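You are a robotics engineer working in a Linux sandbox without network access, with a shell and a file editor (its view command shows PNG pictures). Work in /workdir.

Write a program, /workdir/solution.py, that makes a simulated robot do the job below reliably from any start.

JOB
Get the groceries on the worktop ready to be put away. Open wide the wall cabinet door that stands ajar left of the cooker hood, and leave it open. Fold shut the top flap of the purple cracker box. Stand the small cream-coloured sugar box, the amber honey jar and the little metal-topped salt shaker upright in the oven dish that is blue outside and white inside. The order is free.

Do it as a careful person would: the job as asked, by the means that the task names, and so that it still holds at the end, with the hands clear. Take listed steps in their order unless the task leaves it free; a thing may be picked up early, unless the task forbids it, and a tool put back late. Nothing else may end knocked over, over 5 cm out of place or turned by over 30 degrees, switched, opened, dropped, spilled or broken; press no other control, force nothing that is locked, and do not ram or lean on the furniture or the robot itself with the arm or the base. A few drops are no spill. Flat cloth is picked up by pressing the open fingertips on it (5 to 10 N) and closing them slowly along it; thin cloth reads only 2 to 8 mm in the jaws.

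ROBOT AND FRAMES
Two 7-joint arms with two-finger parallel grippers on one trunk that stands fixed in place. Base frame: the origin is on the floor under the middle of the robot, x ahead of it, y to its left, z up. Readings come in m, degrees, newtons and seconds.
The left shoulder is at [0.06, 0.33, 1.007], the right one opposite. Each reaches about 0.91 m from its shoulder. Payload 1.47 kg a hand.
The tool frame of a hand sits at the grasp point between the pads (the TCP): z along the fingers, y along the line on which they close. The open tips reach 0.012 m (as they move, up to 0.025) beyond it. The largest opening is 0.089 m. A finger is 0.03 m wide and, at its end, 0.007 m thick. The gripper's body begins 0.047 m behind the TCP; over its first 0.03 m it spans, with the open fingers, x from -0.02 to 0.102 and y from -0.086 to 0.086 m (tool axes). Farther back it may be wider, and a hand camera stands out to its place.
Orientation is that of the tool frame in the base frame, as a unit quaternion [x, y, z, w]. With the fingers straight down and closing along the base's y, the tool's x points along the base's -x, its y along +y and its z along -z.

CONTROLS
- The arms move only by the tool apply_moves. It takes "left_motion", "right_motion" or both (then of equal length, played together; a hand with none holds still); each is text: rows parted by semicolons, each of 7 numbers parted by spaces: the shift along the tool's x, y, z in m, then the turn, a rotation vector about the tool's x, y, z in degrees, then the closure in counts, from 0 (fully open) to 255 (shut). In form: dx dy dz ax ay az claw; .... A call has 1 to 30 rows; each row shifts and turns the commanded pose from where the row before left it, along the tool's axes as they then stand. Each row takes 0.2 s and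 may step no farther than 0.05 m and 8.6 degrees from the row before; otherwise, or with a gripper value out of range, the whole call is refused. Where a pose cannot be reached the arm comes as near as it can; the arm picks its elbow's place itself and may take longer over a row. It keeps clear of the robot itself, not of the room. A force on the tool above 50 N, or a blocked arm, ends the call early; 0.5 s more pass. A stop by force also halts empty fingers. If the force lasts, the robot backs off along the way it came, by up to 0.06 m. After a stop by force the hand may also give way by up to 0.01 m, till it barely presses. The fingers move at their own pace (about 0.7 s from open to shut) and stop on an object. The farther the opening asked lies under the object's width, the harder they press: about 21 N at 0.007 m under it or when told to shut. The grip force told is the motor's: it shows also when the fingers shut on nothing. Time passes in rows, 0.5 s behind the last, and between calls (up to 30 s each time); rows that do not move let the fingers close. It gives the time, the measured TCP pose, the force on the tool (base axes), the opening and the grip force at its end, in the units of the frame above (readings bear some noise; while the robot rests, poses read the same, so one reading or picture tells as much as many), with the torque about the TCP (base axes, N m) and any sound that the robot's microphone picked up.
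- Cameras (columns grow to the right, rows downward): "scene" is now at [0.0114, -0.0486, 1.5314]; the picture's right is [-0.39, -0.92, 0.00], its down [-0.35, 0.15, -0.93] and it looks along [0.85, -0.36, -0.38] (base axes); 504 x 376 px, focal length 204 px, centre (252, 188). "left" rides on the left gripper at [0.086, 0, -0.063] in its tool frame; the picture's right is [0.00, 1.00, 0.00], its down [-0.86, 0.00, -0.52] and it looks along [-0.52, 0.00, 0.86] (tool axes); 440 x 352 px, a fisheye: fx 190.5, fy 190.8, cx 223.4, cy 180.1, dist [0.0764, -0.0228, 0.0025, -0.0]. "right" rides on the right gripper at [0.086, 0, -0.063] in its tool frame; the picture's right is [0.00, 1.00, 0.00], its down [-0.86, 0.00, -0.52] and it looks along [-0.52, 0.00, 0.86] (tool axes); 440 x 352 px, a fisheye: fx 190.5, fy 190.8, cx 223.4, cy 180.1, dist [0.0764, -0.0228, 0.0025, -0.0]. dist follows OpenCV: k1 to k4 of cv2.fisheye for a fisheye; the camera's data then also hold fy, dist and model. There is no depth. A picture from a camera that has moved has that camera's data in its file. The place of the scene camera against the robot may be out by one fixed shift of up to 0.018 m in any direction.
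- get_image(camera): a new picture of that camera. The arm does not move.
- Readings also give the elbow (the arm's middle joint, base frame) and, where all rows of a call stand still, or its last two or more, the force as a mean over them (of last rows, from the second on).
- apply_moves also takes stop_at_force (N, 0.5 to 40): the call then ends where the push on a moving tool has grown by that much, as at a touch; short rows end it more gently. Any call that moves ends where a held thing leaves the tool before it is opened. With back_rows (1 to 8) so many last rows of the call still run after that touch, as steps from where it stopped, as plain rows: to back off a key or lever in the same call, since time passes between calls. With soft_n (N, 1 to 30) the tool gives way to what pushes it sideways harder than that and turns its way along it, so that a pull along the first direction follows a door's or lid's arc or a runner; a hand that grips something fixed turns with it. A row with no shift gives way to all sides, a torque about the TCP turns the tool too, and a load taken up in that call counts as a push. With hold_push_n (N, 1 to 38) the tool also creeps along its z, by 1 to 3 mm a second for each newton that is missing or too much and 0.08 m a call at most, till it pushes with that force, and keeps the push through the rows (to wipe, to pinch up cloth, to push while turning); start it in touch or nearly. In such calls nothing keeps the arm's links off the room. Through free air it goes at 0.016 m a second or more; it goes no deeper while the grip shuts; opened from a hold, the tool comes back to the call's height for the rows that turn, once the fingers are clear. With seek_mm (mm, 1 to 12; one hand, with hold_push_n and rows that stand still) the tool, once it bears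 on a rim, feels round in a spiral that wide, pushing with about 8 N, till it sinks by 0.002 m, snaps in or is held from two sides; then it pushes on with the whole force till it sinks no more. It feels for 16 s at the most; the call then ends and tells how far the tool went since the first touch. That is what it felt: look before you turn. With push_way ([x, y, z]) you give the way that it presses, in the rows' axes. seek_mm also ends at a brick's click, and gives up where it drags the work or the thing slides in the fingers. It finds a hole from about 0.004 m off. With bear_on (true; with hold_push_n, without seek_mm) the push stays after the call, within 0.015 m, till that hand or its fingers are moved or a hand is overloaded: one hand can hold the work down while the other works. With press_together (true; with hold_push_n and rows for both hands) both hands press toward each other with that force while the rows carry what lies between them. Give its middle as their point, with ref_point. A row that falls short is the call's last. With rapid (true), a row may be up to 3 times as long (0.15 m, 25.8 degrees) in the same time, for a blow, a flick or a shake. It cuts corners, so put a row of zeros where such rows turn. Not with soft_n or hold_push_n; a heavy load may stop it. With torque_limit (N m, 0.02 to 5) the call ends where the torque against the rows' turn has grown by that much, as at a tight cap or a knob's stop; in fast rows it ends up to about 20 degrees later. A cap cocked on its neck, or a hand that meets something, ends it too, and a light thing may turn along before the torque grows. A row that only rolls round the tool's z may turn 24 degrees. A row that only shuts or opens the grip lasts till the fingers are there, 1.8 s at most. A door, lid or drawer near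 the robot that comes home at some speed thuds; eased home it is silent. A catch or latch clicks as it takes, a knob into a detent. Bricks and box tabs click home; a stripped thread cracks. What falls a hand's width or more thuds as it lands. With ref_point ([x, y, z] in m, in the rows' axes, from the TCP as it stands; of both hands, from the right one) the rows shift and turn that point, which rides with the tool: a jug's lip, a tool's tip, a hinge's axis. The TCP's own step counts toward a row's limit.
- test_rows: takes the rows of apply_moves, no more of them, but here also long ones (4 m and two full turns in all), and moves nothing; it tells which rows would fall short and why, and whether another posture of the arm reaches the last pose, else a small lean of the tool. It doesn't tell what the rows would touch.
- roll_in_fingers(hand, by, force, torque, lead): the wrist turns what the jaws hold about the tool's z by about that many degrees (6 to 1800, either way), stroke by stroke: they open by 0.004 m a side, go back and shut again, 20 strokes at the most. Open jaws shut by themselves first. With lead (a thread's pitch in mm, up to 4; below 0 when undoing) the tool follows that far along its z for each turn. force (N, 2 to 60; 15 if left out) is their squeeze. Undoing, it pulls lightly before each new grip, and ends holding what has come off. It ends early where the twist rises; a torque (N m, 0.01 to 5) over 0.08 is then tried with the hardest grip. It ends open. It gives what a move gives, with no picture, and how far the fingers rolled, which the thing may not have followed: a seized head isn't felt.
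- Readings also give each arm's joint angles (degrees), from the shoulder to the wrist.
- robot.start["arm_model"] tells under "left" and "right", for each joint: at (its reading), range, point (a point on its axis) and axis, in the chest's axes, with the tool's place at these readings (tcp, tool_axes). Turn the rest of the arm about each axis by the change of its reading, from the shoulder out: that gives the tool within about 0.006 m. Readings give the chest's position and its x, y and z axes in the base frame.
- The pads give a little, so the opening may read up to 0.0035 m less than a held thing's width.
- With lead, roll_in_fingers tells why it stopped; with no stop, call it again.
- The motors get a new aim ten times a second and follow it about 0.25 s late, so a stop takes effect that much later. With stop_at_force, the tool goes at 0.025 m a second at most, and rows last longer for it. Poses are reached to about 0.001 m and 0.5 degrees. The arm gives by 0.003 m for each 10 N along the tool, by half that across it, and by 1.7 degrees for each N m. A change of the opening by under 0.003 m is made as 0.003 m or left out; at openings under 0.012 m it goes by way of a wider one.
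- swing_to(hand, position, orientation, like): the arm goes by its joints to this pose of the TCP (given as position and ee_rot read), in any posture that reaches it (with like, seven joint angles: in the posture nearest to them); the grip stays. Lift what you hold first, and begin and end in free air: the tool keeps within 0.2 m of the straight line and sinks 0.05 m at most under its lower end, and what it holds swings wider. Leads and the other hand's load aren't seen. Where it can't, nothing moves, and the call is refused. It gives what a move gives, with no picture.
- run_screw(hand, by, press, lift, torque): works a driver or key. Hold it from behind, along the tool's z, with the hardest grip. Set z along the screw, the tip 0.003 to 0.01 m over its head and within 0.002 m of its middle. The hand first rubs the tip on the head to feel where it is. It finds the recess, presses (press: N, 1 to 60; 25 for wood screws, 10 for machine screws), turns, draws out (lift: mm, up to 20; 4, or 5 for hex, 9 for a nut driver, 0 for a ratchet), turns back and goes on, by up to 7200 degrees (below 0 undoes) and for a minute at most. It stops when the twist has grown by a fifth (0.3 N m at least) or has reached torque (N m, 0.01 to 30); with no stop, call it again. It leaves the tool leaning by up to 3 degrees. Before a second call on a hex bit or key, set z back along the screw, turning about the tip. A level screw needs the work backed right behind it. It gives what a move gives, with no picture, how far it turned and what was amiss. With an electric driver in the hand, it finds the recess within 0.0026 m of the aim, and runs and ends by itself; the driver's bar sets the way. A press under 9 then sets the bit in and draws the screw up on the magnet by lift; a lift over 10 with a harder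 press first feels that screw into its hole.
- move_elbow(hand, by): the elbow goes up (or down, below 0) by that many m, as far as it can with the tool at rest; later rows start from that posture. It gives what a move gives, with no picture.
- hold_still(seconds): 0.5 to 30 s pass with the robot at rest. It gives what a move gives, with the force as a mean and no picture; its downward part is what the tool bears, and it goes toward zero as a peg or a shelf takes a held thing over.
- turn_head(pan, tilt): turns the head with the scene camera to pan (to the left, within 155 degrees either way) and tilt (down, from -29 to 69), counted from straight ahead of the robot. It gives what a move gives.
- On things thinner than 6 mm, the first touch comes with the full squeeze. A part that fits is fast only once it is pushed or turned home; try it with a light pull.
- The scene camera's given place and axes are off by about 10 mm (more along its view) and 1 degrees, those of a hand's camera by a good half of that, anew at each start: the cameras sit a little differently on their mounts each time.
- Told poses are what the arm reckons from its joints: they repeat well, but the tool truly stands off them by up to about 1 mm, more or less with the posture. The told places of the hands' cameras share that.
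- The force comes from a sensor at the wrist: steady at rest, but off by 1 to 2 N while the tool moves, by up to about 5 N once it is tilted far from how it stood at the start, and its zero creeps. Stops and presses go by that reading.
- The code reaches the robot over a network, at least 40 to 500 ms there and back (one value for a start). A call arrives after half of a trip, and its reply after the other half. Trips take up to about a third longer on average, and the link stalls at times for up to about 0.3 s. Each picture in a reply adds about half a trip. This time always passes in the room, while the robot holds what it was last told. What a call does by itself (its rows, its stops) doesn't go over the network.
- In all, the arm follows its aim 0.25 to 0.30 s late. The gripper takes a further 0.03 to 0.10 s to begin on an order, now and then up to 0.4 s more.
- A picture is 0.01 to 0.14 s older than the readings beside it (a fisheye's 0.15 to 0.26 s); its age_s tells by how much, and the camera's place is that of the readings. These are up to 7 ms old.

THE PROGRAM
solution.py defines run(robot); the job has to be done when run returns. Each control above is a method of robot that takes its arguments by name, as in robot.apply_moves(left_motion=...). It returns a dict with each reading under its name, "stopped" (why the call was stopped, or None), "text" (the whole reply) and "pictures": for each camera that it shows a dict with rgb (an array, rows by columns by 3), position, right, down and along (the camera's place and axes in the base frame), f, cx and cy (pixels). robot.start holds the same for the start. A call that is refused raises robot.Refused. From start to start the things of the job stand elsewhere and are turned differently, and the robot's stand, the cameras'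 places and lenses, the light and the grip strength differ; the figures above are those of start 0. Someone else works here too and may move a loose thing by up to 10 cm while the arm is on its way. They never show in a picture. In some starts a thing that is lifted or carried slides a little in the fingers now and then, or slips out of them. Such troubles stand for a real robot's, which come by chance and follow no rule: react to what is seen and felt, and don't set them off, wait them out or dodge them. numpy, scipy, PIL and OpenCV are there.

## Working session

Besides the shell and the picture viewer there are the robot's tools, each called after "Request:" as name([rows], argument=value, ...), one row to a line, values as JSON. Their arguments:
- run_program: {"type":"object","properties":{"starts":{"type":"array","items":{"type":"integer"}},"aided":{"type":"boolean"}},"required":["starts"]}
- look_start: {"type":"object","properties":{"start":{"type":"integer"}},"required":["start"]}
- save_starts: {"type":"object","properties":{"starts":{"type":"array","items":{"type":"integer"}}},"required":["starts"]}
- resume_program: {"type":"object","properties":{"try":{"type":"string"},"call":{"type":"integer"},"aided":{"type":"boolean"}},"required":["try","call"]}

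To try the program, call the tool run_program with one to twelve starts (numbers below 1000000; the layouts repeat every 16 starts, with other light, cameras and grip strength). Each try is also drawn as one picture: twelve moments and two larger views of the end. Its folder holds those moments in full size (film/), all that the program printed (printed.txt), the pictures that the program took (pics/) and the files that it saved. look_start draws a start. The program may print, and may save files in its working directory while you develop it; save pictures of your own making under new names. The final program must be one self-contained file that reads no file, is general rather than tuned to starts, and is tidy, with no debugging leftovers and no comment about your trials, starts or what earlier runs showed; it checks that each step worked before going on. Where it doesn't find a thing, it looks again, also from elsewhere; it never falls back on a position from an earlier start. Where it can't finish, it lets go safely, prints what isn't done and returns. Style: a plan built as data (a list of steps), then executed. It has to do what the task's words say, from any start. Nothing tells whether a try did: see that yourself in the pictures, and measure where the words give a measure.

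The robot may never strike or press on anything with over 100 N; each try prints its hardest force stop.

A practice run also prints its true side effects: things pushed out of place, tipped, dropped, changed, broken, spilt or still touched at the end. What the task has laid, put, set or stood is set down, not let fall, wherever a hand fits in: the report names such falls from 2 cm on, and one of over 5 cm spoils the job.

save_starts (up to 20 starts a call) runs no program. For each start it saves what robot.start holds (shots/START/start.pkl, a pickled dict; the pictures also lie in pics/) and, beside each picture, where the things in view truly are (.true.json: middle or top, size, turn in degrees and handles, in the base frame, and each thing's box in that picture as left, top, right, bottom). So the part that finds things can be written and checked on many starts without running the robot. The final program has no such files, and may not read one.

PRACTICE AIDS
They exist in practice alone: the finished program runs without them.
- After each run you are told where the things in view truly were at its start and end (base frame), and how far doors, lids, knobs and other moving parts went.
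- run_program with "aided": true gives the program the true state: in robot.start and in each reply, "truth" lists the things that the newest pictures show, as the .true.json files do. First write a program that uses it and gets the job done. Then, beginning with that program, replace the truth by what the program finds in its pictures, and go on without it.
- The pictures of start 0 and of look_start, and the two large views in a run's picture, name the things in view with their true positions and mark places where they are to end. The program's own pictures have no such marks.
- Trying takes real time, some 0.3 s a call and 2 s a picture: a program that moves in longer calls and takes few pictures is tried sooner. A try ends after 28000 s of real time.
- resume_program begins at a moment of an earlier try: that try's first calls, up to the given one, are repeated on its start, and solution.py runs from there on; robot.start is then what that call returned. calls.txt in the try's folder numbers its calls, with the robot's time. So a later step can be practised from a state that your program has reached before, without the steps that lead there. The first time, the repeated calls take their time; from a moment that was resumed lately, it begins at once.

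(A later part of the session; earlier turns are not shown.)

```bash
cd /workdir/dev; cat p1_geometry.py p2_arm.py
```

```text
"""Gets the groceries on the worktop ready to be put away.

The hand cameras survey the kitchen, a list of steps is drawn up from what they
find, and each step is carried out, checked and, if need be, tried again.

Lengths are in metres and angles in degrees (the joints' in radians). A pose is a
4 x 4 matrix in the base frame; most functions also take stacks of poses.
"""
import itertools
from contextlib import suppress
from dataclasses import dataclass, field, replace
from functools import lru_cache, partial
from typing import Callable

import cv2
import numpy as np
from scipy.optimize import least_squares
from scipy.spatial.transform import Rotation

# ------------------------------------------------------------------ dimensions

WORKTOP = 0.915             # height of the worktop
CABINET_BOTTOM = 1.467      # height of the wall cabinets' underside
FRONT_EDGE, WALL, HOB_EDGE = -0.280, 0.417, 0.006   # the worktop's edges, from the door's hinge
DOOR_WIDTH, DOOR_THICKNESS, DOOR_STOP = 0.375, 0.019, 100
AJAR = (12, 24, 36)         # the door is taken to fill these angles till it is measured
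DISH_FLOOR = WORKTOP + 0.006
DISH_ROOM = np.array([0.128, 0.088])    # half sizes of the dish's flat floor
FULL_OPENING = 0.089

SUGAR, HONEY, SALT = "sugar box", "honey jar", "salt shaker"
DISH, CRACKERS = "oven dish", "cracker box"
GROCERIES = (SALT, HONEY, SUGAR)
SHAPES = {                  # length, width, height and corner radius
    SUGAR: (0.090, 0.039, 0.171, 0.0),
    HONEY: (0.070, 0.070, 0.099, 0.035),
    SALT: (0.042, 0.042, 0.088, 0.021),
    DISH: (0.300, 0.220, 0.060, 0.030),
    CRACKERS: (0.064, 0.150, 0.211, 0.0),
}


class Setback(Exception):
    """A step did not go as planned; it may be tried again."""


class NoWay(Setback):
    """As things stand, the arm cannot get there."""


# -------------------------------------------------------------------- geometry

X, Y, Z = np.eye(3)


def unit(vectors):
    return vectors / np.maximum(np.linalg.norm(vectors, axis=-1, keepdims=True), 1e-12)


def grid(*axes):
    """Every combination of the axes' values, as one flat array per axis."""
    return [values.ravel() for values in np.meshgrid(*axes, indexing="ij")]


def vector(x, y, z):
    return np.stack(np.broadcast_arrays(x, y, z), axis=-1).astype(float)


def shift(offset):
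    pose = np.tile(np.eye(4), np.shape(offset)[:-1] + (1, 1))
    pose[..., :3, 3] = offset
    return pose


def turn(axis, degrees=1.0):
    """A turn about the axis, by the given degrees times the axis' length."""
    rotvec = np.radians(degrees)[..., None] * axis
    pose = shift(np.zeros(rotvec.shape))
    matrices = Rotation.from_rotvec(rotvec.reshape(-1, 3)).as_matrix()
    pose[..., :3, :3] = matrices.reshape(rotvec.shape + (3,))
    return pose


def turn_of(poses):
    """The rotation vectors of the poses, in degrees."""
    rotations = Rotation.from_matrix(poses[..., :3, :3].reshape(-1, 3, 3))
    return np.degrees(rotations.as_rotvec()).reshape(poses.shape[:-2] + (3,))


def where(poses):
    return poses[..., :3, 3]


def apply(poses, points):
    return points @ np.swapaxes(poses[..., :3, :3], -1, -2) + where(poses)[..., None, :]


def heading_of(vectors):
    return np.degrees(np.arctan2(vectors[..., 1], vectors[..., 0]))


def about(point, degrees):
    """A turn about the upright line through the point."""
    return shift(point) @ turn(Z, degrees) @ shift(-point)


def hand_heading(tools):
    return heading_of(np.cross(Z, tools[..., :3, 1]))


def tool_pose(position, heading, tilt):
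    """Fingers tilted from straight down towards the heading, the camera above them."""
    return shift(position) @ turn(Z, heading) @ turn(-Y, tilt) @ turn(X, 180)


def between(start, end, share):
    """The pose that lies that share of the straight way from the start to the end."""
    return (shift((where(end) - where(start)) * share) @ start
            @ turn(turn_of(np.linalg.inv(start) @ end) * share))


def leg(start, end, stride, twist):
    """Poses along the straight way to the end, at most a stride and a twist apart."""
    step = np.linalg.inv(start) @ end
    count = int(np.ceil(max(np.linalg.norm(where(step), axis=-1).max() / stride,
                            np.linalg.norm(turn_of(step), axis=-1).max() / twist, 1)))
    return [between(start, end, (index + 1) / count) for index in range(count)]


def rounded_outline(length, width, radius, spacing):
    """Points round a rectangle with rounded corners, and their outward normals."""
    points, normals = [], []
    for quarter, (along, across) in enumerate([(length, width), (width, length)] * 2):
        straight = across - 2 * radius
        offsets = (np.arange(n := int(np.ceil(straight / spacing))) + 0.5) / max(n, 1) - 0.5
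        angles = (np.arange(m := int(np.ceil(1.6 * radius / spacing))) + 0.5) / max(m, 1)
        arc = vector(np.cos(angles * np.pi / 2), np.sin(angles * np.pi / 2), 0)
        corner = np.array([along / 2 - radius, straight / 2, 0])
        quadrant = turn(Z, 90 * quarter)
        points.append(apply(quadrant, np.vstack([vector(along / 2, offsets * straight, 0),
                                                 corner + radius * arc])))
        normals.append(apply(quadrant, np.vstack([np.tile(X, (n, 1)), arc])))
    return np.vstack(points), np.vstack(normals)


@dataclass
class Solid:
    """A block about its pose, with rounded upright edges; with a wall, only that wall."""
    pose: np.ndarray
    length: float
    width: float
    height: float
    radius: float = 0.0
    wall: float = 0.0

    @classmethod
    def block(cls, frame, low, high):
        return cls(frame @ shift(np.add(low, high) / 2), *np.subtract(high, low))

    @property
    def top(self):
        return self.pose[2, 3] + np.abs(self.pose[2, :3]) @ [self.length, self.width, self.height] / 2

    def distance(self, points):
        x, y, z = np.moveaxis(np.abs((points - where(self.pose)) @ self.pose[:3, :3]), -1, 0)
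        side = self._corner(x - self.length / 2 + self.radius,
                            y - self.width / 2 + self.radius) - self.radius
        if self.wall:
            side = np.abs(side + self.wall / 2) - self.wall / 2
        return self._corner(side, z - self.height / 2)

    @staticmethod
    def _corner(a, b):
        return np.hypot(np.maximum(a, 0), np.maximum(b, 0)) + np.minimum(np.maximum(a, b), 0)


def clearance(balls, solids):
    """The least gap between balls (..., n, 4: centre and radius) and the solids."""
    gaps = [(solid.distance(balls[..., :3]) - balls[..., 3]).min(axis=-1) for solid in solids]
    return np.min(gaps, axis=0)


def carried(poses, balls):
    """Balls that ride with the poses."""
    centres = apply(poses, balls[:, :3])
    return np.concatenate([centres, np.broadcast_to(balls[:, 3:], centres[..., :1].shape)], -1)


def skin(name):
    """A thing's sides as balls of no size, in its own frame."""
    length, width, height, radius = SHAPES[name]
    ring = rounded_outline(length, width, max(radius, 0.001), 0.02)[0]
    points = np.vstack([ring + level * Z for level in np.linspace(-height / 2, height / 2, 5)])
    return np.column_stack([points, np.zeros(len(points))])


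def standing(name, x, y, yaw=0.0, floor=WORKTOP):
    """The pose of a thing's middle when it stands upright."""
    return shift(vector(x, y, floor + SHAPES[name][2] / 2)) @ turn(Z, yaw)


@dataclass
class Kitchen:
    """What is known of the room. The cabinet's frame lies at the foot of the door's
    hinge, with x into the wall and y along the front."""
    things: dict = field(default_factory=dict)
    cabinet: np.ndarray = None
    door_angle: float = None
    flap_angle: float = 60.0

    def door(self, angle):
        return self.cabinet @ turn(Z, angle)

    def solid(self, name):
        return Solid(self.things[name], *SHAPES[name])

    def floor(self, places):
        """The height at which a thing would stand there."""
        if DISH not in self.things:
            return np.full(places.shape[:-1], WORKTOP)
        inside = self.solid(DISH).distance(places * [1, 1, 0] + Z * DISH_FLOOR) < 0
        return np.where(inside, DISH_FLOOR, WORKTOP)

    def solids(self, without=()):
        """Everything that the arm has to keep off."""
        cabinet = shift([0.38, -1.0, CABINET_BOTTOM]) if self.cabinet is None else self.cabinet
        depth = 1.0 if self.cabinet is None else WALL - 0.03
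        solids = [Solid.block(np.eye(4), (0.22, -2, 0), (2, 2, WORKTOP)),
                  Solid.block(cabinet, (depth, -2, -1), (2, 2, 1)),
                  Solid.block(cabinet, (-0.045, 0, 0), (1, 2, 1)),
                  Solid.block(cabinet, (-0.19, -0.8, 0.04), (1, -0.05, 1))]
        if self.cabinet is not None and "door" not in without:
            solids += [Solid.block(self.door(angle), (-0.045, 0, 0), (DOOR_THICKNESS, DOOR_WIDTH, 0.8))
                       for angle in (AJAR if self.door_angle is None else [self.door_angle])]
        for name, pose in self.things.items():
            if name in without:
                continue
            length, width, height, radius = SHAPES[name]
            if name == DISH:
                solids += [Solid(pose, length, width, height, radius, wall=0.012),
                           Solid(pose @ shift(-Z * height / 2), length, width,
                                 2 * (DISH_FLOOR - WORKTOP), radius)]
                solids += [Solid(pose @ shift([0.162 * end, 0, 0.025]), 0.026, 0.12, 0.01)
                           for end in (-1, 1)]
            elif name == CRACKERS:
                flap = length * np.sin(np.radians(min(self.flap_angle, 90)))
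                solids.append(Solid(pose @ shift(Z * flap / 2), length, width, height + flap))
            else:
                solids.append(self.solid(name))
        return solids


# ------------------------------------------------------------------------ arms

# Balls that enclose the right arm with all joints at zero: the joint that moves
# them last, their place from the shoulder and their radius.
ARM_BALLS = np.array([
    (1, 0, 0, 0.14, 0.070), (2, 0.01, 0, 0.22, 0.060), (2, 0.052, 0.01, 0.293, 0.060),
    (3, 0.052, -0.085, 0.293, 0.060), (3, 0.015, -0.075, 0.36, 0.052),
    (3, -0.025, -0.05, 0.42, 0.052), (3, -0.025, 0, 0.43, 0.050),
    (4, -0.025, 0, 0.49, 0.045), (4, -0.025, -0.05, 0.56, 0.042),
    (4, -0.025, -0.072, 0.635, 0.048), (4, -0.025, -0.01, 0.635, 0.046),
    (5, -0.03, 0.04, 0.635, 0.050), (5, -0.101, 0.01, 0.635, 0.054), (5, -0.101, 0, 0.69, 0.043)])
REACH = 0.640               # shoulder to wrist, a little short of a stretched arm
WRIST = (0.076, -0.247)     # the wrist's centre, beside and along the tool's axis


def fingertip(opening):
    """How far the fingertips stand out beyond the TCP."""
    return 0.025 - 0.013 * (opening / FULL_OPENING) ** 2.5


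def fingertip_on(pose):
    """The tool pose that brings the shut fingertips' lower corner to the pose."""
    return pose @ shift([0.015 * np.clip(10 * pose[2, 0], -1, 1), 0, -fingertip(0)])


def hand_balls(opening):
    """Balls that enclose the gripper and its camera, in the tool frame."""
    tip, pad = fingertip(opening), opening / 2
    balls = [(0, 0, -0.15, 0.041), (0.088, 0, -0.068, 0.026), (0.058, 0, -0.1, 0.016),
             (-0.042, 0, -0.105, 0.028), (0, 0, -0.069, 0.022)]
    for side in (-1, 1):
        balls += [(0, side * 0.022, -0.112, 0.038), (0, side * 0.035, -0.069, 0.022),
                  (0, side * (0.03 + 0.8 * pad), tip - 0.066, 0.02),
                  (0, side * (pad + 0.011), tip - 0.044, 0.015)]
        for x in (-0.01, 0, 0.01):
            balls += [(x, side * (pad + 0.003), tip - 0.005, 0.006),
                      (0.8 * x, side * (pad + 0.005), tip - 0.021, 0.008)]
    return np.array(balls)


class Arm:
    """One arm: its readings, its kinematics and its moves."""

    def __init__(self, robot, hand):
        self.robot, self.hand, self.reading, self.claw = robot, hand, robot.start, 0
        self.mount = None           # the camera's true pose against the told one, once known
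        model = robot.start["arm_model"][hand]
        chest = shift(robot.start["chest position"])
        chest[:3, :3] = np.transpose(robot.start["chest axes"])
        self.points = apply(chest, np.array(model["point"]))
        self.axes = unit(np.array(model["axis"]) @ chest[:3, :3].T)
        self.rest, self.limits = np.radians(model["at"]), np.radians(model["range"]).T
        tool = shift(model["tcp"])
        tool[:3, :3] = Rotation.from_matrix(np.transpose(model["tool_axes"])).as_matrix()
        self.tool, self.shoulder = chest @ tool, self.points[0]
        upright = np.linalg.inv(self.links(np.zeros((1, 7)))[0])
        mirror = [1, 1 if hand == "right" else -1, 1]
        self.balls = [(int(link), carried(upright[int(link)] @ shift(self.shoulder),
                                          np.array([[*np.multiply(place, mirror), radius]])))
                      for link, *place, radius in ARM_BALLS]

    def read(self, name):
        return np.array(self.reading[f"{self.hand}_{name}"])

    @property
    def pose(self):
        pose = shift(self.read("position"))
        pose[:3, :3] = Rotation.from_quat(self.read("ee_rot")).as_matrix()
        return pose

    @property
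    def joints(self):
        return np.radians(self.read("joint angles"))

    @property
    def opening(self):
        return float(self.read("opening"))

    @property
    def holding(self):
        """Whether the fingers press on something."""
        return self.opening > 0.02 and self.read("grasp_force") > 4

    def spare_reach(self, tools):
        """How much farther the arm could stretch with its tool in these poses."""
        x, y, z = np.moveaxis(apply(np.linalg.inv(tools), self.shoulder[None])[..., 0, :], -1, 0)
        return REACH - np.hypot(np.hypot(x, y) - WRIST[0], z - WRIST[1])

    def links(self, joints):
        """How each link has moved from where it rests, for joints (n, 7)."""
        moves = turn(self.axes, np.degrees(joints - self.rest))
        moves[..., :3, 3] = self.points - np.einsum("njab,jb->nja", moves[..., :3, :3], self.points)
        for joint in range(1, 7):
            moves[:, joint] = moves[:, joint - 1] @ moves[:, joint]
        return moves

    def _follow(self, joints, goals):
        """The least joint motion that brings the tool to nearby goals, as the arm does it."""
        for _ in range(3):
            links = self.links(joints)
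            tool = links[:, 6] @ self.tool
            axes = np.einsum("njab,jb->nja", links[..., :3, :3], self.axes)
            points = np.einsum("njab,jb->nja", links[..., :3, :3], self.points) + where(links)
            jacobian = np.concatenate([np.cross(axes, where(tool)[:, None] - points), axes], -1)
            error = np.hstack([where(goals) - where(tool),
                               np.radians(turn_of(goals @ np.linalg.inv(tool)))])
            normal = np.swapaxes(jacobian, 1, 2) @ jacobian + 2e-5 * np.eye(6)
            change = (jacobian @ np.linalg.solve(normal, error[..., None]))[..., 0]
            joints = joints + change * 0.4 / np.maximum(np.abs(change).max(1, keepdims=True), 0.4)
        stretch = np.linalg.norm(points[:, 5] - self.shoulder, axis=-1)
        slack = np.minimum(joints - self.limits[0], self.limits[1] - joints).min(axis=1)
        return joints, (np.abs(error).max(axis=1) < 0.003) & (stretch < REACH) & (slack > 0.05)

    def rehearse(self, waypoints, joints=None, stride=0.025):
        """Works out the postures along straight legs through stacks of waypoints.
        Returns them (steps, n, 7) and which of the n ways the arm can go."""
        waypoints = np.broadcast_arrays(*[pose.reshape(-1, 4, 4) for pose in waypoints])
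        joints = np.broadcast_to(self.joints if joints is None else joints, (len(waypoints[0]), 7))
        postures, able = [], True
        for start, end in zip([self.links(joints)[:, 6] @ self.tool, *waypoints], waypoints):
            for goals in leg(start, end, stride, 300 * stride):
                joints, reached = self._follow(joints, goals)
                postures.append(joints)
                able = able & reached
        return np.array(postures), able

    def posture(self, goals):
        """Untwisted joints for each goal: the arm reaches straight out, then turns its hand."""
        bearings = heading_of(where(goals) - self.shoulder)
        joints = np.radians([0, 10, 0, 100, 0, 30, 0] + np.outer(bearings * self.axes[0, 2], np.eye(7)[0]))
        squared = about(where(goals), bearings - hand_heading(goals)) @ goals
        return self.rehearse([squared, goals, goals], joints, stride=0.05)[0][-1]

    def body(self, postures, on_tool):
        """The balls that enclose the arm in each posture, with those on its tool."""
        links = self.links(postures.reshape(-1, 7))
        balls = [carried(links[:, link], ball) for link, ball in self.balls]
        return np.concatenate([*balls, carried(links[:, 6] @ self.tool, on_tool)], axis=1)

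    def gaps(self, postures, on_tool, solids):
        return clearance(self.body(postures, on_tool), solids).reshape(postures.shape[:-1])

    def _call(self, control, **arguments):
        try:
            self.reading = control(**arguments)
        except self.robot.Refused as refusal:
            raise Setback(f"a call was refused ({refusal})") from refusal
        return self.reading["stopped"]

    def _send(self, rows, **options):
        text = "; ".join(" ".join(f"{value:.5f}" for value in row) + f" {self.claw}" for row in rows)
        return self._call(self.robot.apply_moves, **{f"{self.hand}_motion": text}, **options)

    def move(self, *waypoints, stride=0.03, feel=None):
        """Goes straight through the waypoints, a stride per row. With feel, it stops
        at a push of that many newtons and tells whether there was one."""
        poses = [self.pose]
        for waypoint in waypoints:
            poses += leg(poses[-1], waypoint, stride, min(8, max(1.5, 230 * stride)))
        steps = np.linalg.inv(poses[:-1]) @ poses[1:]
        rows = np.hstack([where(steps), turn_of(steps)])
        options = {"stop_at_force": feel} if feel else {}
        for part in np.array_split(rows, -(-len(rows) // 30)):
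            if stopped := self._send(part, **options):
                if feel and "force" in stopped:
                    return True
                raise Setback(f"the {self.hand} arm was stopped: {stopped}")
        if np.linalg.norm(where(self.pose) - where(poses[-1])) > 0.012:
            raise Setback(f"the {self.hand} arm fell short of its goal")
        return False

    def relax(self):
        """Brings the elbow back up over the line from the shoulder to the hand."""
        for _ in range(3):
            if abs(self.joints[2]) > np.radians(12):
                self._call(self.robot.move_elbow, hand=self.hand, by=0.25)

    def grip(self, opening):
        claw = int(np.clip(round(255 * (1 - opening / FULL_OPENING)), 0, 255))
        if claw != self.claw:
            self.claw = claw
            self._send(np.zeros((1, 6)))

    def wait(self, seconds):
        self._call(self.robot.hold_still, seconds=seconds)
```

```bash
cd /workdir/dev; cat p3_planning.py
```

```text
# -------------------------------------------------------------------- planning

LEAST_GAP, EASY_GAP = 0.005, 0.045
STAND_OFF = 0.09            # from where a grasp is looked at and approached
APPROACH, RELEASE = 0.030, 0.018    # how much wider than a thing the fingers open for these
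OVER_RIM = 0.080            # height above the worktop at which a thing enters the dish
HOPELESS = 100.0            # the cost of what cannot be done


def risk(gaps):
    """The cost of passing something that closely."""
    return np.where(gaps > LEAST_GAP, np.exp(-np.abs(gaps) / 0.007), HOPELESS)


def strain(joints):
    """The cost of postures with a twisted upper arm, forearm or wrist."""
    return 0.02 * ((np.degrees(joints[..., [2, 4, 6]]) / [70, 70, 120]) ** 4).sum(axis=-1)


def detours(arm, start, goal):
    """Batches of ways from the start to the goal, each more roundabout than the last."""
    def around(pose, other):
        inward = unit((arm.shoulder - where(pose)) * [1, 1, 0])
        offsets = np.array([0 * Z, 0.04 * Z, 0.09 * Z, 0.15 * Z, -0.09 * pose[:3, 2],
                            0.08 * Z + 0.12 * inward, 0.19 * Z + 0.08 * inward,
                            -0.07 * Z + 0.06 * inward])
        bearing = heading_of(-inward)
        swung = about(arm.shoulder, bearing - heading_of(where(other) - arm.shoulder)) @ other
        squared = about(where(pose), bearing - hand_heading(pose)) @ pose
        rolled = shift(0.1 * Z) @ pose @ turn(Z, np.array([-90, 90]))
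        return np.concatenate([shift(offsets) @ pose, [swung, squared, shift(0.08 * Z) @ squared], rolled])

    yield [goal]
    first, last = around(start, goal), around(goal, start)
    i, j = grid(range(len(first)), range(len(last)))
    yield [first[i], last[j], goal]
    chance = np.random.default_rng(0)
    for scatter in (0.5, 1.0):
        count = 120
        middle = between(start, goal, 0.5)
        offsets = chance.uniform([-0.2, -0.25, -0.1], [0.15, 0.25, 0.25], (count, 3))
        headings, leans = chance.uniform(-90, 90, count), chance.uniform(-40, 40, count)
        vias = (shift(scatter * offsets) @ about(where(middle), scatter * headings)
                @ middle @ turn(Y, scatter * leans))
        yield [chance.choice(first, count), vias, chance.choice(last, count), goal]


def find_route(arm, goal, onward, on_tool, solids):
    """A short way to the goal that keeps well clear of the solids and leaves the arm
    untwisted and able to go on through the onward poses, or None."""
    start = arm.pose
    least = min(LEAST_GAP, arm.gaps(arm.joints[None], on_tool, solids)[0] - 0.001)
    best, lowest = None, np.inf
    for ways, good_enough in zip(detours(arm, start, goal), (0.05, 0.4, 1.0, np.inf)):
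        ways = np.stack(np.broadcast_arrays(start[None], *ways))
        postures, able = arm.rehearse(ways[1:])
        able &= arm.rehearse([ways[-1], *onward], postures[-1])[1]
        gaps = arm.gaps(postures, on_tool, solids)
        tools = where(arm.links(postures.reshape(-1, 7))[:, 6] @ arm.tool)
        strides = np.linalg.norm(np.diff(tools.reshape(*gaps.shape, 3), axis=0), axis=-1)
        crowding = np.maximum(1 - gaps[1:] / EASY_GAP, 0) ** 2
        costs = ((strides * (1 + 40 * crowding)).sum(axis=0) + 8 * strain(postures[-1])
                 - np.linalg.norm(where(goal) - where(start)))
        costs[~able | (gaps.min(axis=0) < least)] = np.inf
        if costs.min() < lowest:
            best, lowest = ways[:, np.argmin(costs)], costs.min()
        if lowest < good_enough:
            break
    return None if best is None else [pose for pose, before in zip(best[1:], best)
                                      if not np.allclose(pose, before)]


def upright(pose):
    return pose[2, 2] > 0.5


def spread(name, wider):
    return min(SHAPES[name][1] + wider, FULL_OPENING)


def grasps(name, lying):
    """The tool poses, in a thing's own frame, that hold it well, and their tilts."""
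    length, _, height, radius = SHAPES[name]
    if lying:
        heading, tilt = grid((0, 180), (-65, -55, -45, -35, 35, 45, 55, 65))
        top, short = 0.85 * length / 2, max(0.004, 0.031 - length / 2) * np.sign(tilt)
    elif radius:
        heading, tilt = grid(np.arange(0, 360, 15), (20, 35, 45, 55, 65))
        top, short = 0.85 * radius, 0.004
    else:
        heading, tilt = grid((0, 180), (-15, 0, 10, 20, 30, 40, 50, 60, 70))
        top, short = length / 2, 0.012 * np.clip(tilt / 30, -1, 1)
    sin, cos = np.abs(np.sin(np.radians(tilt))), np.cos(np.radians(tilt))
    depth = np.minimum((0.042 - (top - np.abs(short)) * sin) / cos, 0.036)
    return turn(Z, heading) @ tool_pose(vector(-short, 0, height / 2 - depth), 0, tilt), tilt


def in_dish(kitchen, name):
    """Whether the thing stands upright on the dish's floor."""
    pose = np.linalg.inv(kitchen.things[DISH]) @ kitchen.things[name]
    return upright(pose) and bool(np.all(np.abs(where(pose)[:2]) < DISH_ROOM))


def above(place, name):
    """From where a thing is lowered to its place."""
    return shift(Z * (WORKTOP + OVER_RIM + SHAPES[name][2] / 2 - place[..., 2, 3:])) @ place


@dataclass
class Pickups:
    """The grasps by which a thing can be taken where it is."""
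    holds: np.ndarray
    tilts: np.ndarray
    costs: np.ndarray
    hindrance: dict         # the further cost while another thing still stands in its place

    def best(self, tilt, others):
        """The cost and the grasp that is best at that tilt, with those others still there."""
        costs = self.costs + sum(self.hindrance[other] for other in others)
        pick = np.argmin(np.where(self.tilts == tilt, costs, np.inf))
        return costs[pick], self.holds[pick]


def pickups(arm, kitchen, name, others):
    holds, tilts = grasps(name, not upright(kitchen.things[name]))
    tools = kitchen.things[name] @ holds
    hand, gripping = hand_balls(spread(name, APPROACH)), hand_balls(spread(name, 0))
    before = tools @ shift(-STAND_OFF * Z)
    postures, able = arm.rehearse([before, tools, shift(0.04 * Z) @ tools], arm.posture(before))
    worktop, *fixed = kitchen.solids(without=[name, *others])
    costs = (risk(arm.gaps(postures, hand, fixed).min(axis=0))
             + risk(arm.gaps(postures, gripping, [worktop]).min(axis=0) + 0.003) / 4
             + risk(arm.spare_reach(tools) + 0.012) + strain(postures[-1])
             + HOPELESS * ~(able & (np.abs(tools[:, 2, 1]) < 0.14) & (tools[:, 2, 2] < 0)))
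    hindrance = {other: risk(arm.gaps(postures, hand, [kitchen.solid(other)]).min(axis=0))
                 for other in others}
    return Pickups(holds, tilts, costs, hindrance)


@dataclass
class Setdowns:
    """The poses in which a thing can be set down, each with the tool's pose and tilt."""
    poses: np.ndarray
    tools: np.ndarray
    tilts: np.ndarray
    costs: np.ndarray


def room_costs(arm, name, poses, holds, solids):
    """How tight it is for the thing in each pose, and for the hand that holds it."""
    body = carried(shift(Z * 0.02) @ poses, skin(name))
    beside = [solid for solid in solids if solid.top > DISH_FLOOR + 0.01]
    return (risk(clearance(carried(poses @ holds, hand_balls(spread(name, RELEASE))), solids))
            + risk(clearance(body, beside) - 0.004)
            + risk(arm.spare_reach(above(poses, name) @ holds) + 0.012))


def lowering_costs(arm, name, poses, holds, solids):
    """How hard it is for the arm to lower the thing into each pose and to draw back."""
    tools, hovers = poses @ holds, above(poses, name) @ holds
    postures, able = arm.rehearse([hovers, tools, tools @ shift(-STAND_OFF * Z)], arm.posture(hovers))
    gaps = arm.gaps(postures, hand_balls(spread(name, RELEASE)), solids).min(axis=0)
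    return strain(postures[0]) + risk(gaps) + HOPELESS * ~able


def setdowns(arm, kitchen, name, others, taking, spots):
    """For each of the spots, the best few ways to stand the thing there."""
    tilts, kinds = np.unique(taking.tilts, return_index=True)
    spot, kind, aside = grid(range(len(spots)), range(len(kinds)), np.arange(-60, 61, 15))
    holds = taking.holds[kinds][kind]
    yaw = heading_of(spots[spot] - arm.shoulder) + aside - hand_heading(holds)
    poses = standing(name, spots[spot, 0], spots[spot, 1], yaw, kitchen.floor(spots)[spot])
    solids = kitchen.solids(without=[name, *others])
    costs = (room_costs(arm, name, poses, holds, solids)
             + 0.02 * (aside / 45) ** 2 + 0.02 * ((np.abs(tilts[kind]) - 35) / 25) ** 2)
    promise = costs + np.array([taking.best(tilt, [])[0] for tilt in tilts])[kind]
    ranks = np.argsort(promise.reshape(len(spots), -1), axis=1).argsort(axis=1).ravel()
    some = np.argsort(ranks + 10 * np.minimum(promise, 5))[:150]
    poses, holds = poses[some], holds[some]
    return Setdowns(poses, poses @ holds, tilts[kind][some],
                    costs[some] + lowering_costs(arm, name, poses, holds, solids))


def spots_in_dish(kitchen):
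    return apply(kitchen.things[DISH],
                 vector(*grid(np.linspace(-0.096, 0.096, 13), np.linspace(-0.06, 0.06, 9)), 0))


def spots_on_worktop(arm, kitchen):
    """Spots beside the dish that are within easy reach."""
    spots = apply(kitchen.cabinet, vector(*grid(FRONT_EDGE + np.arange(0.08, 0.4, 0.03),
                                                np.arange(0.08, 0.8, 0.04)), 0))
    distances = np.linalg.norm((spots - arm.shoulder)[:, :2], axis=1)
    return spots[(np.abs(distances - 0.5) < 0.1) & (kitchen.floor(spots) == WORKTOP)]


@dataclass
class Transfer:
    """Which thing is taken by which grasp, and where it is set down."""
    name: str
    grasp: np.ndarray
    place: np.ndarray
    cost: float


def plan_transfers(arm, kitchen, orders, spots, held=None):
    """The order (one of those given), grasps and places that leave the widest gaps all
    round. If a grasp is held, it is that of the first thing."""
    names, taking, setting = orders[0], {}, {}
    for name in names:
        others = [other for other in names if other != name]
        if held is not None and name == names[0]:
            taking[name] = Pickups(held[None], np.array([35]), np.zeros(1), dict.fromkeys(others, 0))
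        else:
            taking[name] = pickups(arm, kitchen, name, others)
        setting[name] = setdowns(arm, kitchen, name, others, taking[name], spots)

    def crowding(earlier, later):
        balls = np.hstack([carried(setting[later].poses, skin(later)),
                           carried(setting[later].tools, hand_balls(spread(later, RELEASE)))])
        return np.array([risk(clearance(balls, [Solid(pose, *SHAPES[earlier])]) - 0.002)
                         for pose in setting[earlier].poses], np.float32)

    def alone(name, waiting):
        ways = setting[name]
        picks = {tilt: taking[name].best(tilt, waiting)[0] for tilt in set(ways.tilts)}
        hand = carried(ways.tools, hand_balls(spread(name, RELEASE)))
        return (ways.costs + [picks[tilt] for tilt in ways.tilts]
                + sum(risk(clearance(hand, [kitchen.solid(other)])) for other in waiting))

    pairs = {pair: crowding(*pair)
             for pair in {pair for order in orders for pair in itertools.combinations(order, 2)}}
    plans = []
    for order in orders:
        axes = set(range(len(order)))
        costs = [alone(name, order[i + 1:]) for i, name in enumerate(order)]
        total = np.float32(0)
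        for i, name in enumerate(order):
            cost = np.expand_dims(costs[i].astype(np.float32), tuple(axes - {i}))
            for j in range(i):
                cost = cost + np.expand_dims(pairs[order[j], name], tuple(axes - {i, j}))
            total = total + np.minimum(cost, HOPELESS) * np.float32(0.8 ** i)
        picks = np.unravel_index(np.argmin(total), total.shape)
        transfers = []
        for i, (name, pick) in enumerate(zip(order, picks)):
            grasp = taking[name].best(setting[name].tilts[pick], order[i + 1:])[1]
            cost = costs[i][pick] + sum(pairs[order[j], name][picks[j], pick] for j in range(i))
            transfers.append(Transfer(name, grasp, setting[name].tools[pick] @ np.linalg.inv(grasp), cost))
        plans.append((total[picks], transfers))
    return min(plans, key=lambda plan: plan[0])[1]


def plan_turning(arm, kitchen, name, spots):
    """How to take a lying thing by its foot and lay it down with its top towards the arm."""
    pose, flip = kitchen.things[name], turn(X, 180)
    taking = pickups(arm, replace(kitchen, things={**kitchen.things, name: pose @ flip}), name, [])
    pick, spot, aside = grid(np.argsort(taking.costs)[:3], range(len(spots)), (-120, -90, 90, 120))
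    turns = heading_of(spots[spot] - arm.shoulder) + aside - heading_of(pose[:3, 2])
    places = shift((spots[spot] - where(pose)) * [1, 1, 0]) @ about(where(pose), turns) @ pose
    lifted, by_top, solids = shift(0.012 * Z) @ places, taking.holds[pick], kitchen.solids([name])
    costs = (taking.costs[pick] + lowering_costs(arm, name, lifted, flip @ by_top, solids)
             + sum(room_costs(arm, name, lifted, holds, solids) for holds in (by_top, flip @ by_top)))
    best = np.argmin(costs)
    return Transfer(name, flip @ by_top[best], places[best], costs[best])


def ways_to_move(arm, kitchen, order, held):
    """Transfers of the first of the things, best first: into the dish, leaving room for
    the others; else to a handier pose on the worktop, upright or at least turned round."""
    name, spots = order[0], spots_on_worktop(arm, kitchen)
    yield plan_transfers(arm, kitchen, [order], spots_in_dish(kitchen), held)[0]
    if held is None:
        interim, = plan_transfers(arm, kitchen, [(name,)], spots)
        if np.abs(interim.place - kitchen.things[name])[:3, 2:].max() > 0.02:
            yield interim
        if not upright(kitchen.things[name]):
            yield plan_turning(arm, kitchen, name, spots)


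def plan_door_push(arm, kitchen):
    """Shut fingers reach behind the door's free edge and swing it round. Returns the tool's
    pose as a function of the door's angle, the fingertips' depth behind the door's outer
    face and the way they are drawn back."""
    def pushing(lag, lean, tilt):
        def pose(angle, behind=0.028, back=0.0):
            slant = lean + lag * (angle - kitchen.door_angle)
            depth = behind - 0.04 * np.tan(np.radians(np.minimum(slant, 0)))
            tips = tool_pose(vector(depth, DOOR_WIDTH - 0.04, 0.035), -90 - slant, tilt)
            return kitchen.door(angle) @ tips @ shift(-(fingertip(0) + back) * Z)
        return pose

    choices = grid((0.0, 0.3, 0.6, 0.8, 1.0), (-30, -20, -10, 0), (88, 96, 104))
    pose, start = pushing(*choices), kitchen.door_angle
    before = pose(start, 0.06, 0.08)
    arc = [pose(angle) for angle in np.linspace(start, DOOR_STOP + 6, 8)]
    postures, able = arm.rehearse([before, pose(start, 0.06), *arc, pose(90, 0.05, 0.06)],
                                  arm.posture(before))
    gaps = arm.gaps(postures, hand_balls(0), kitchen.solids(without=["door"])).min(axis=0)
    spare = np.min([arm.spare_reach(tools) for tools in arc], axis=0)
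    costs = (risk(gaps) + risk(spare) + strain(postures).max(axis=0) + HOPELESS * ~able
             + 0.02 * (choices[1] / 10) ** 2)
    if costs.min() >= HOPELESS:
        raise NoWay("the door is out of reach")
    return pushing(*np.transpose(choices)[np.argmin(costs)])
```

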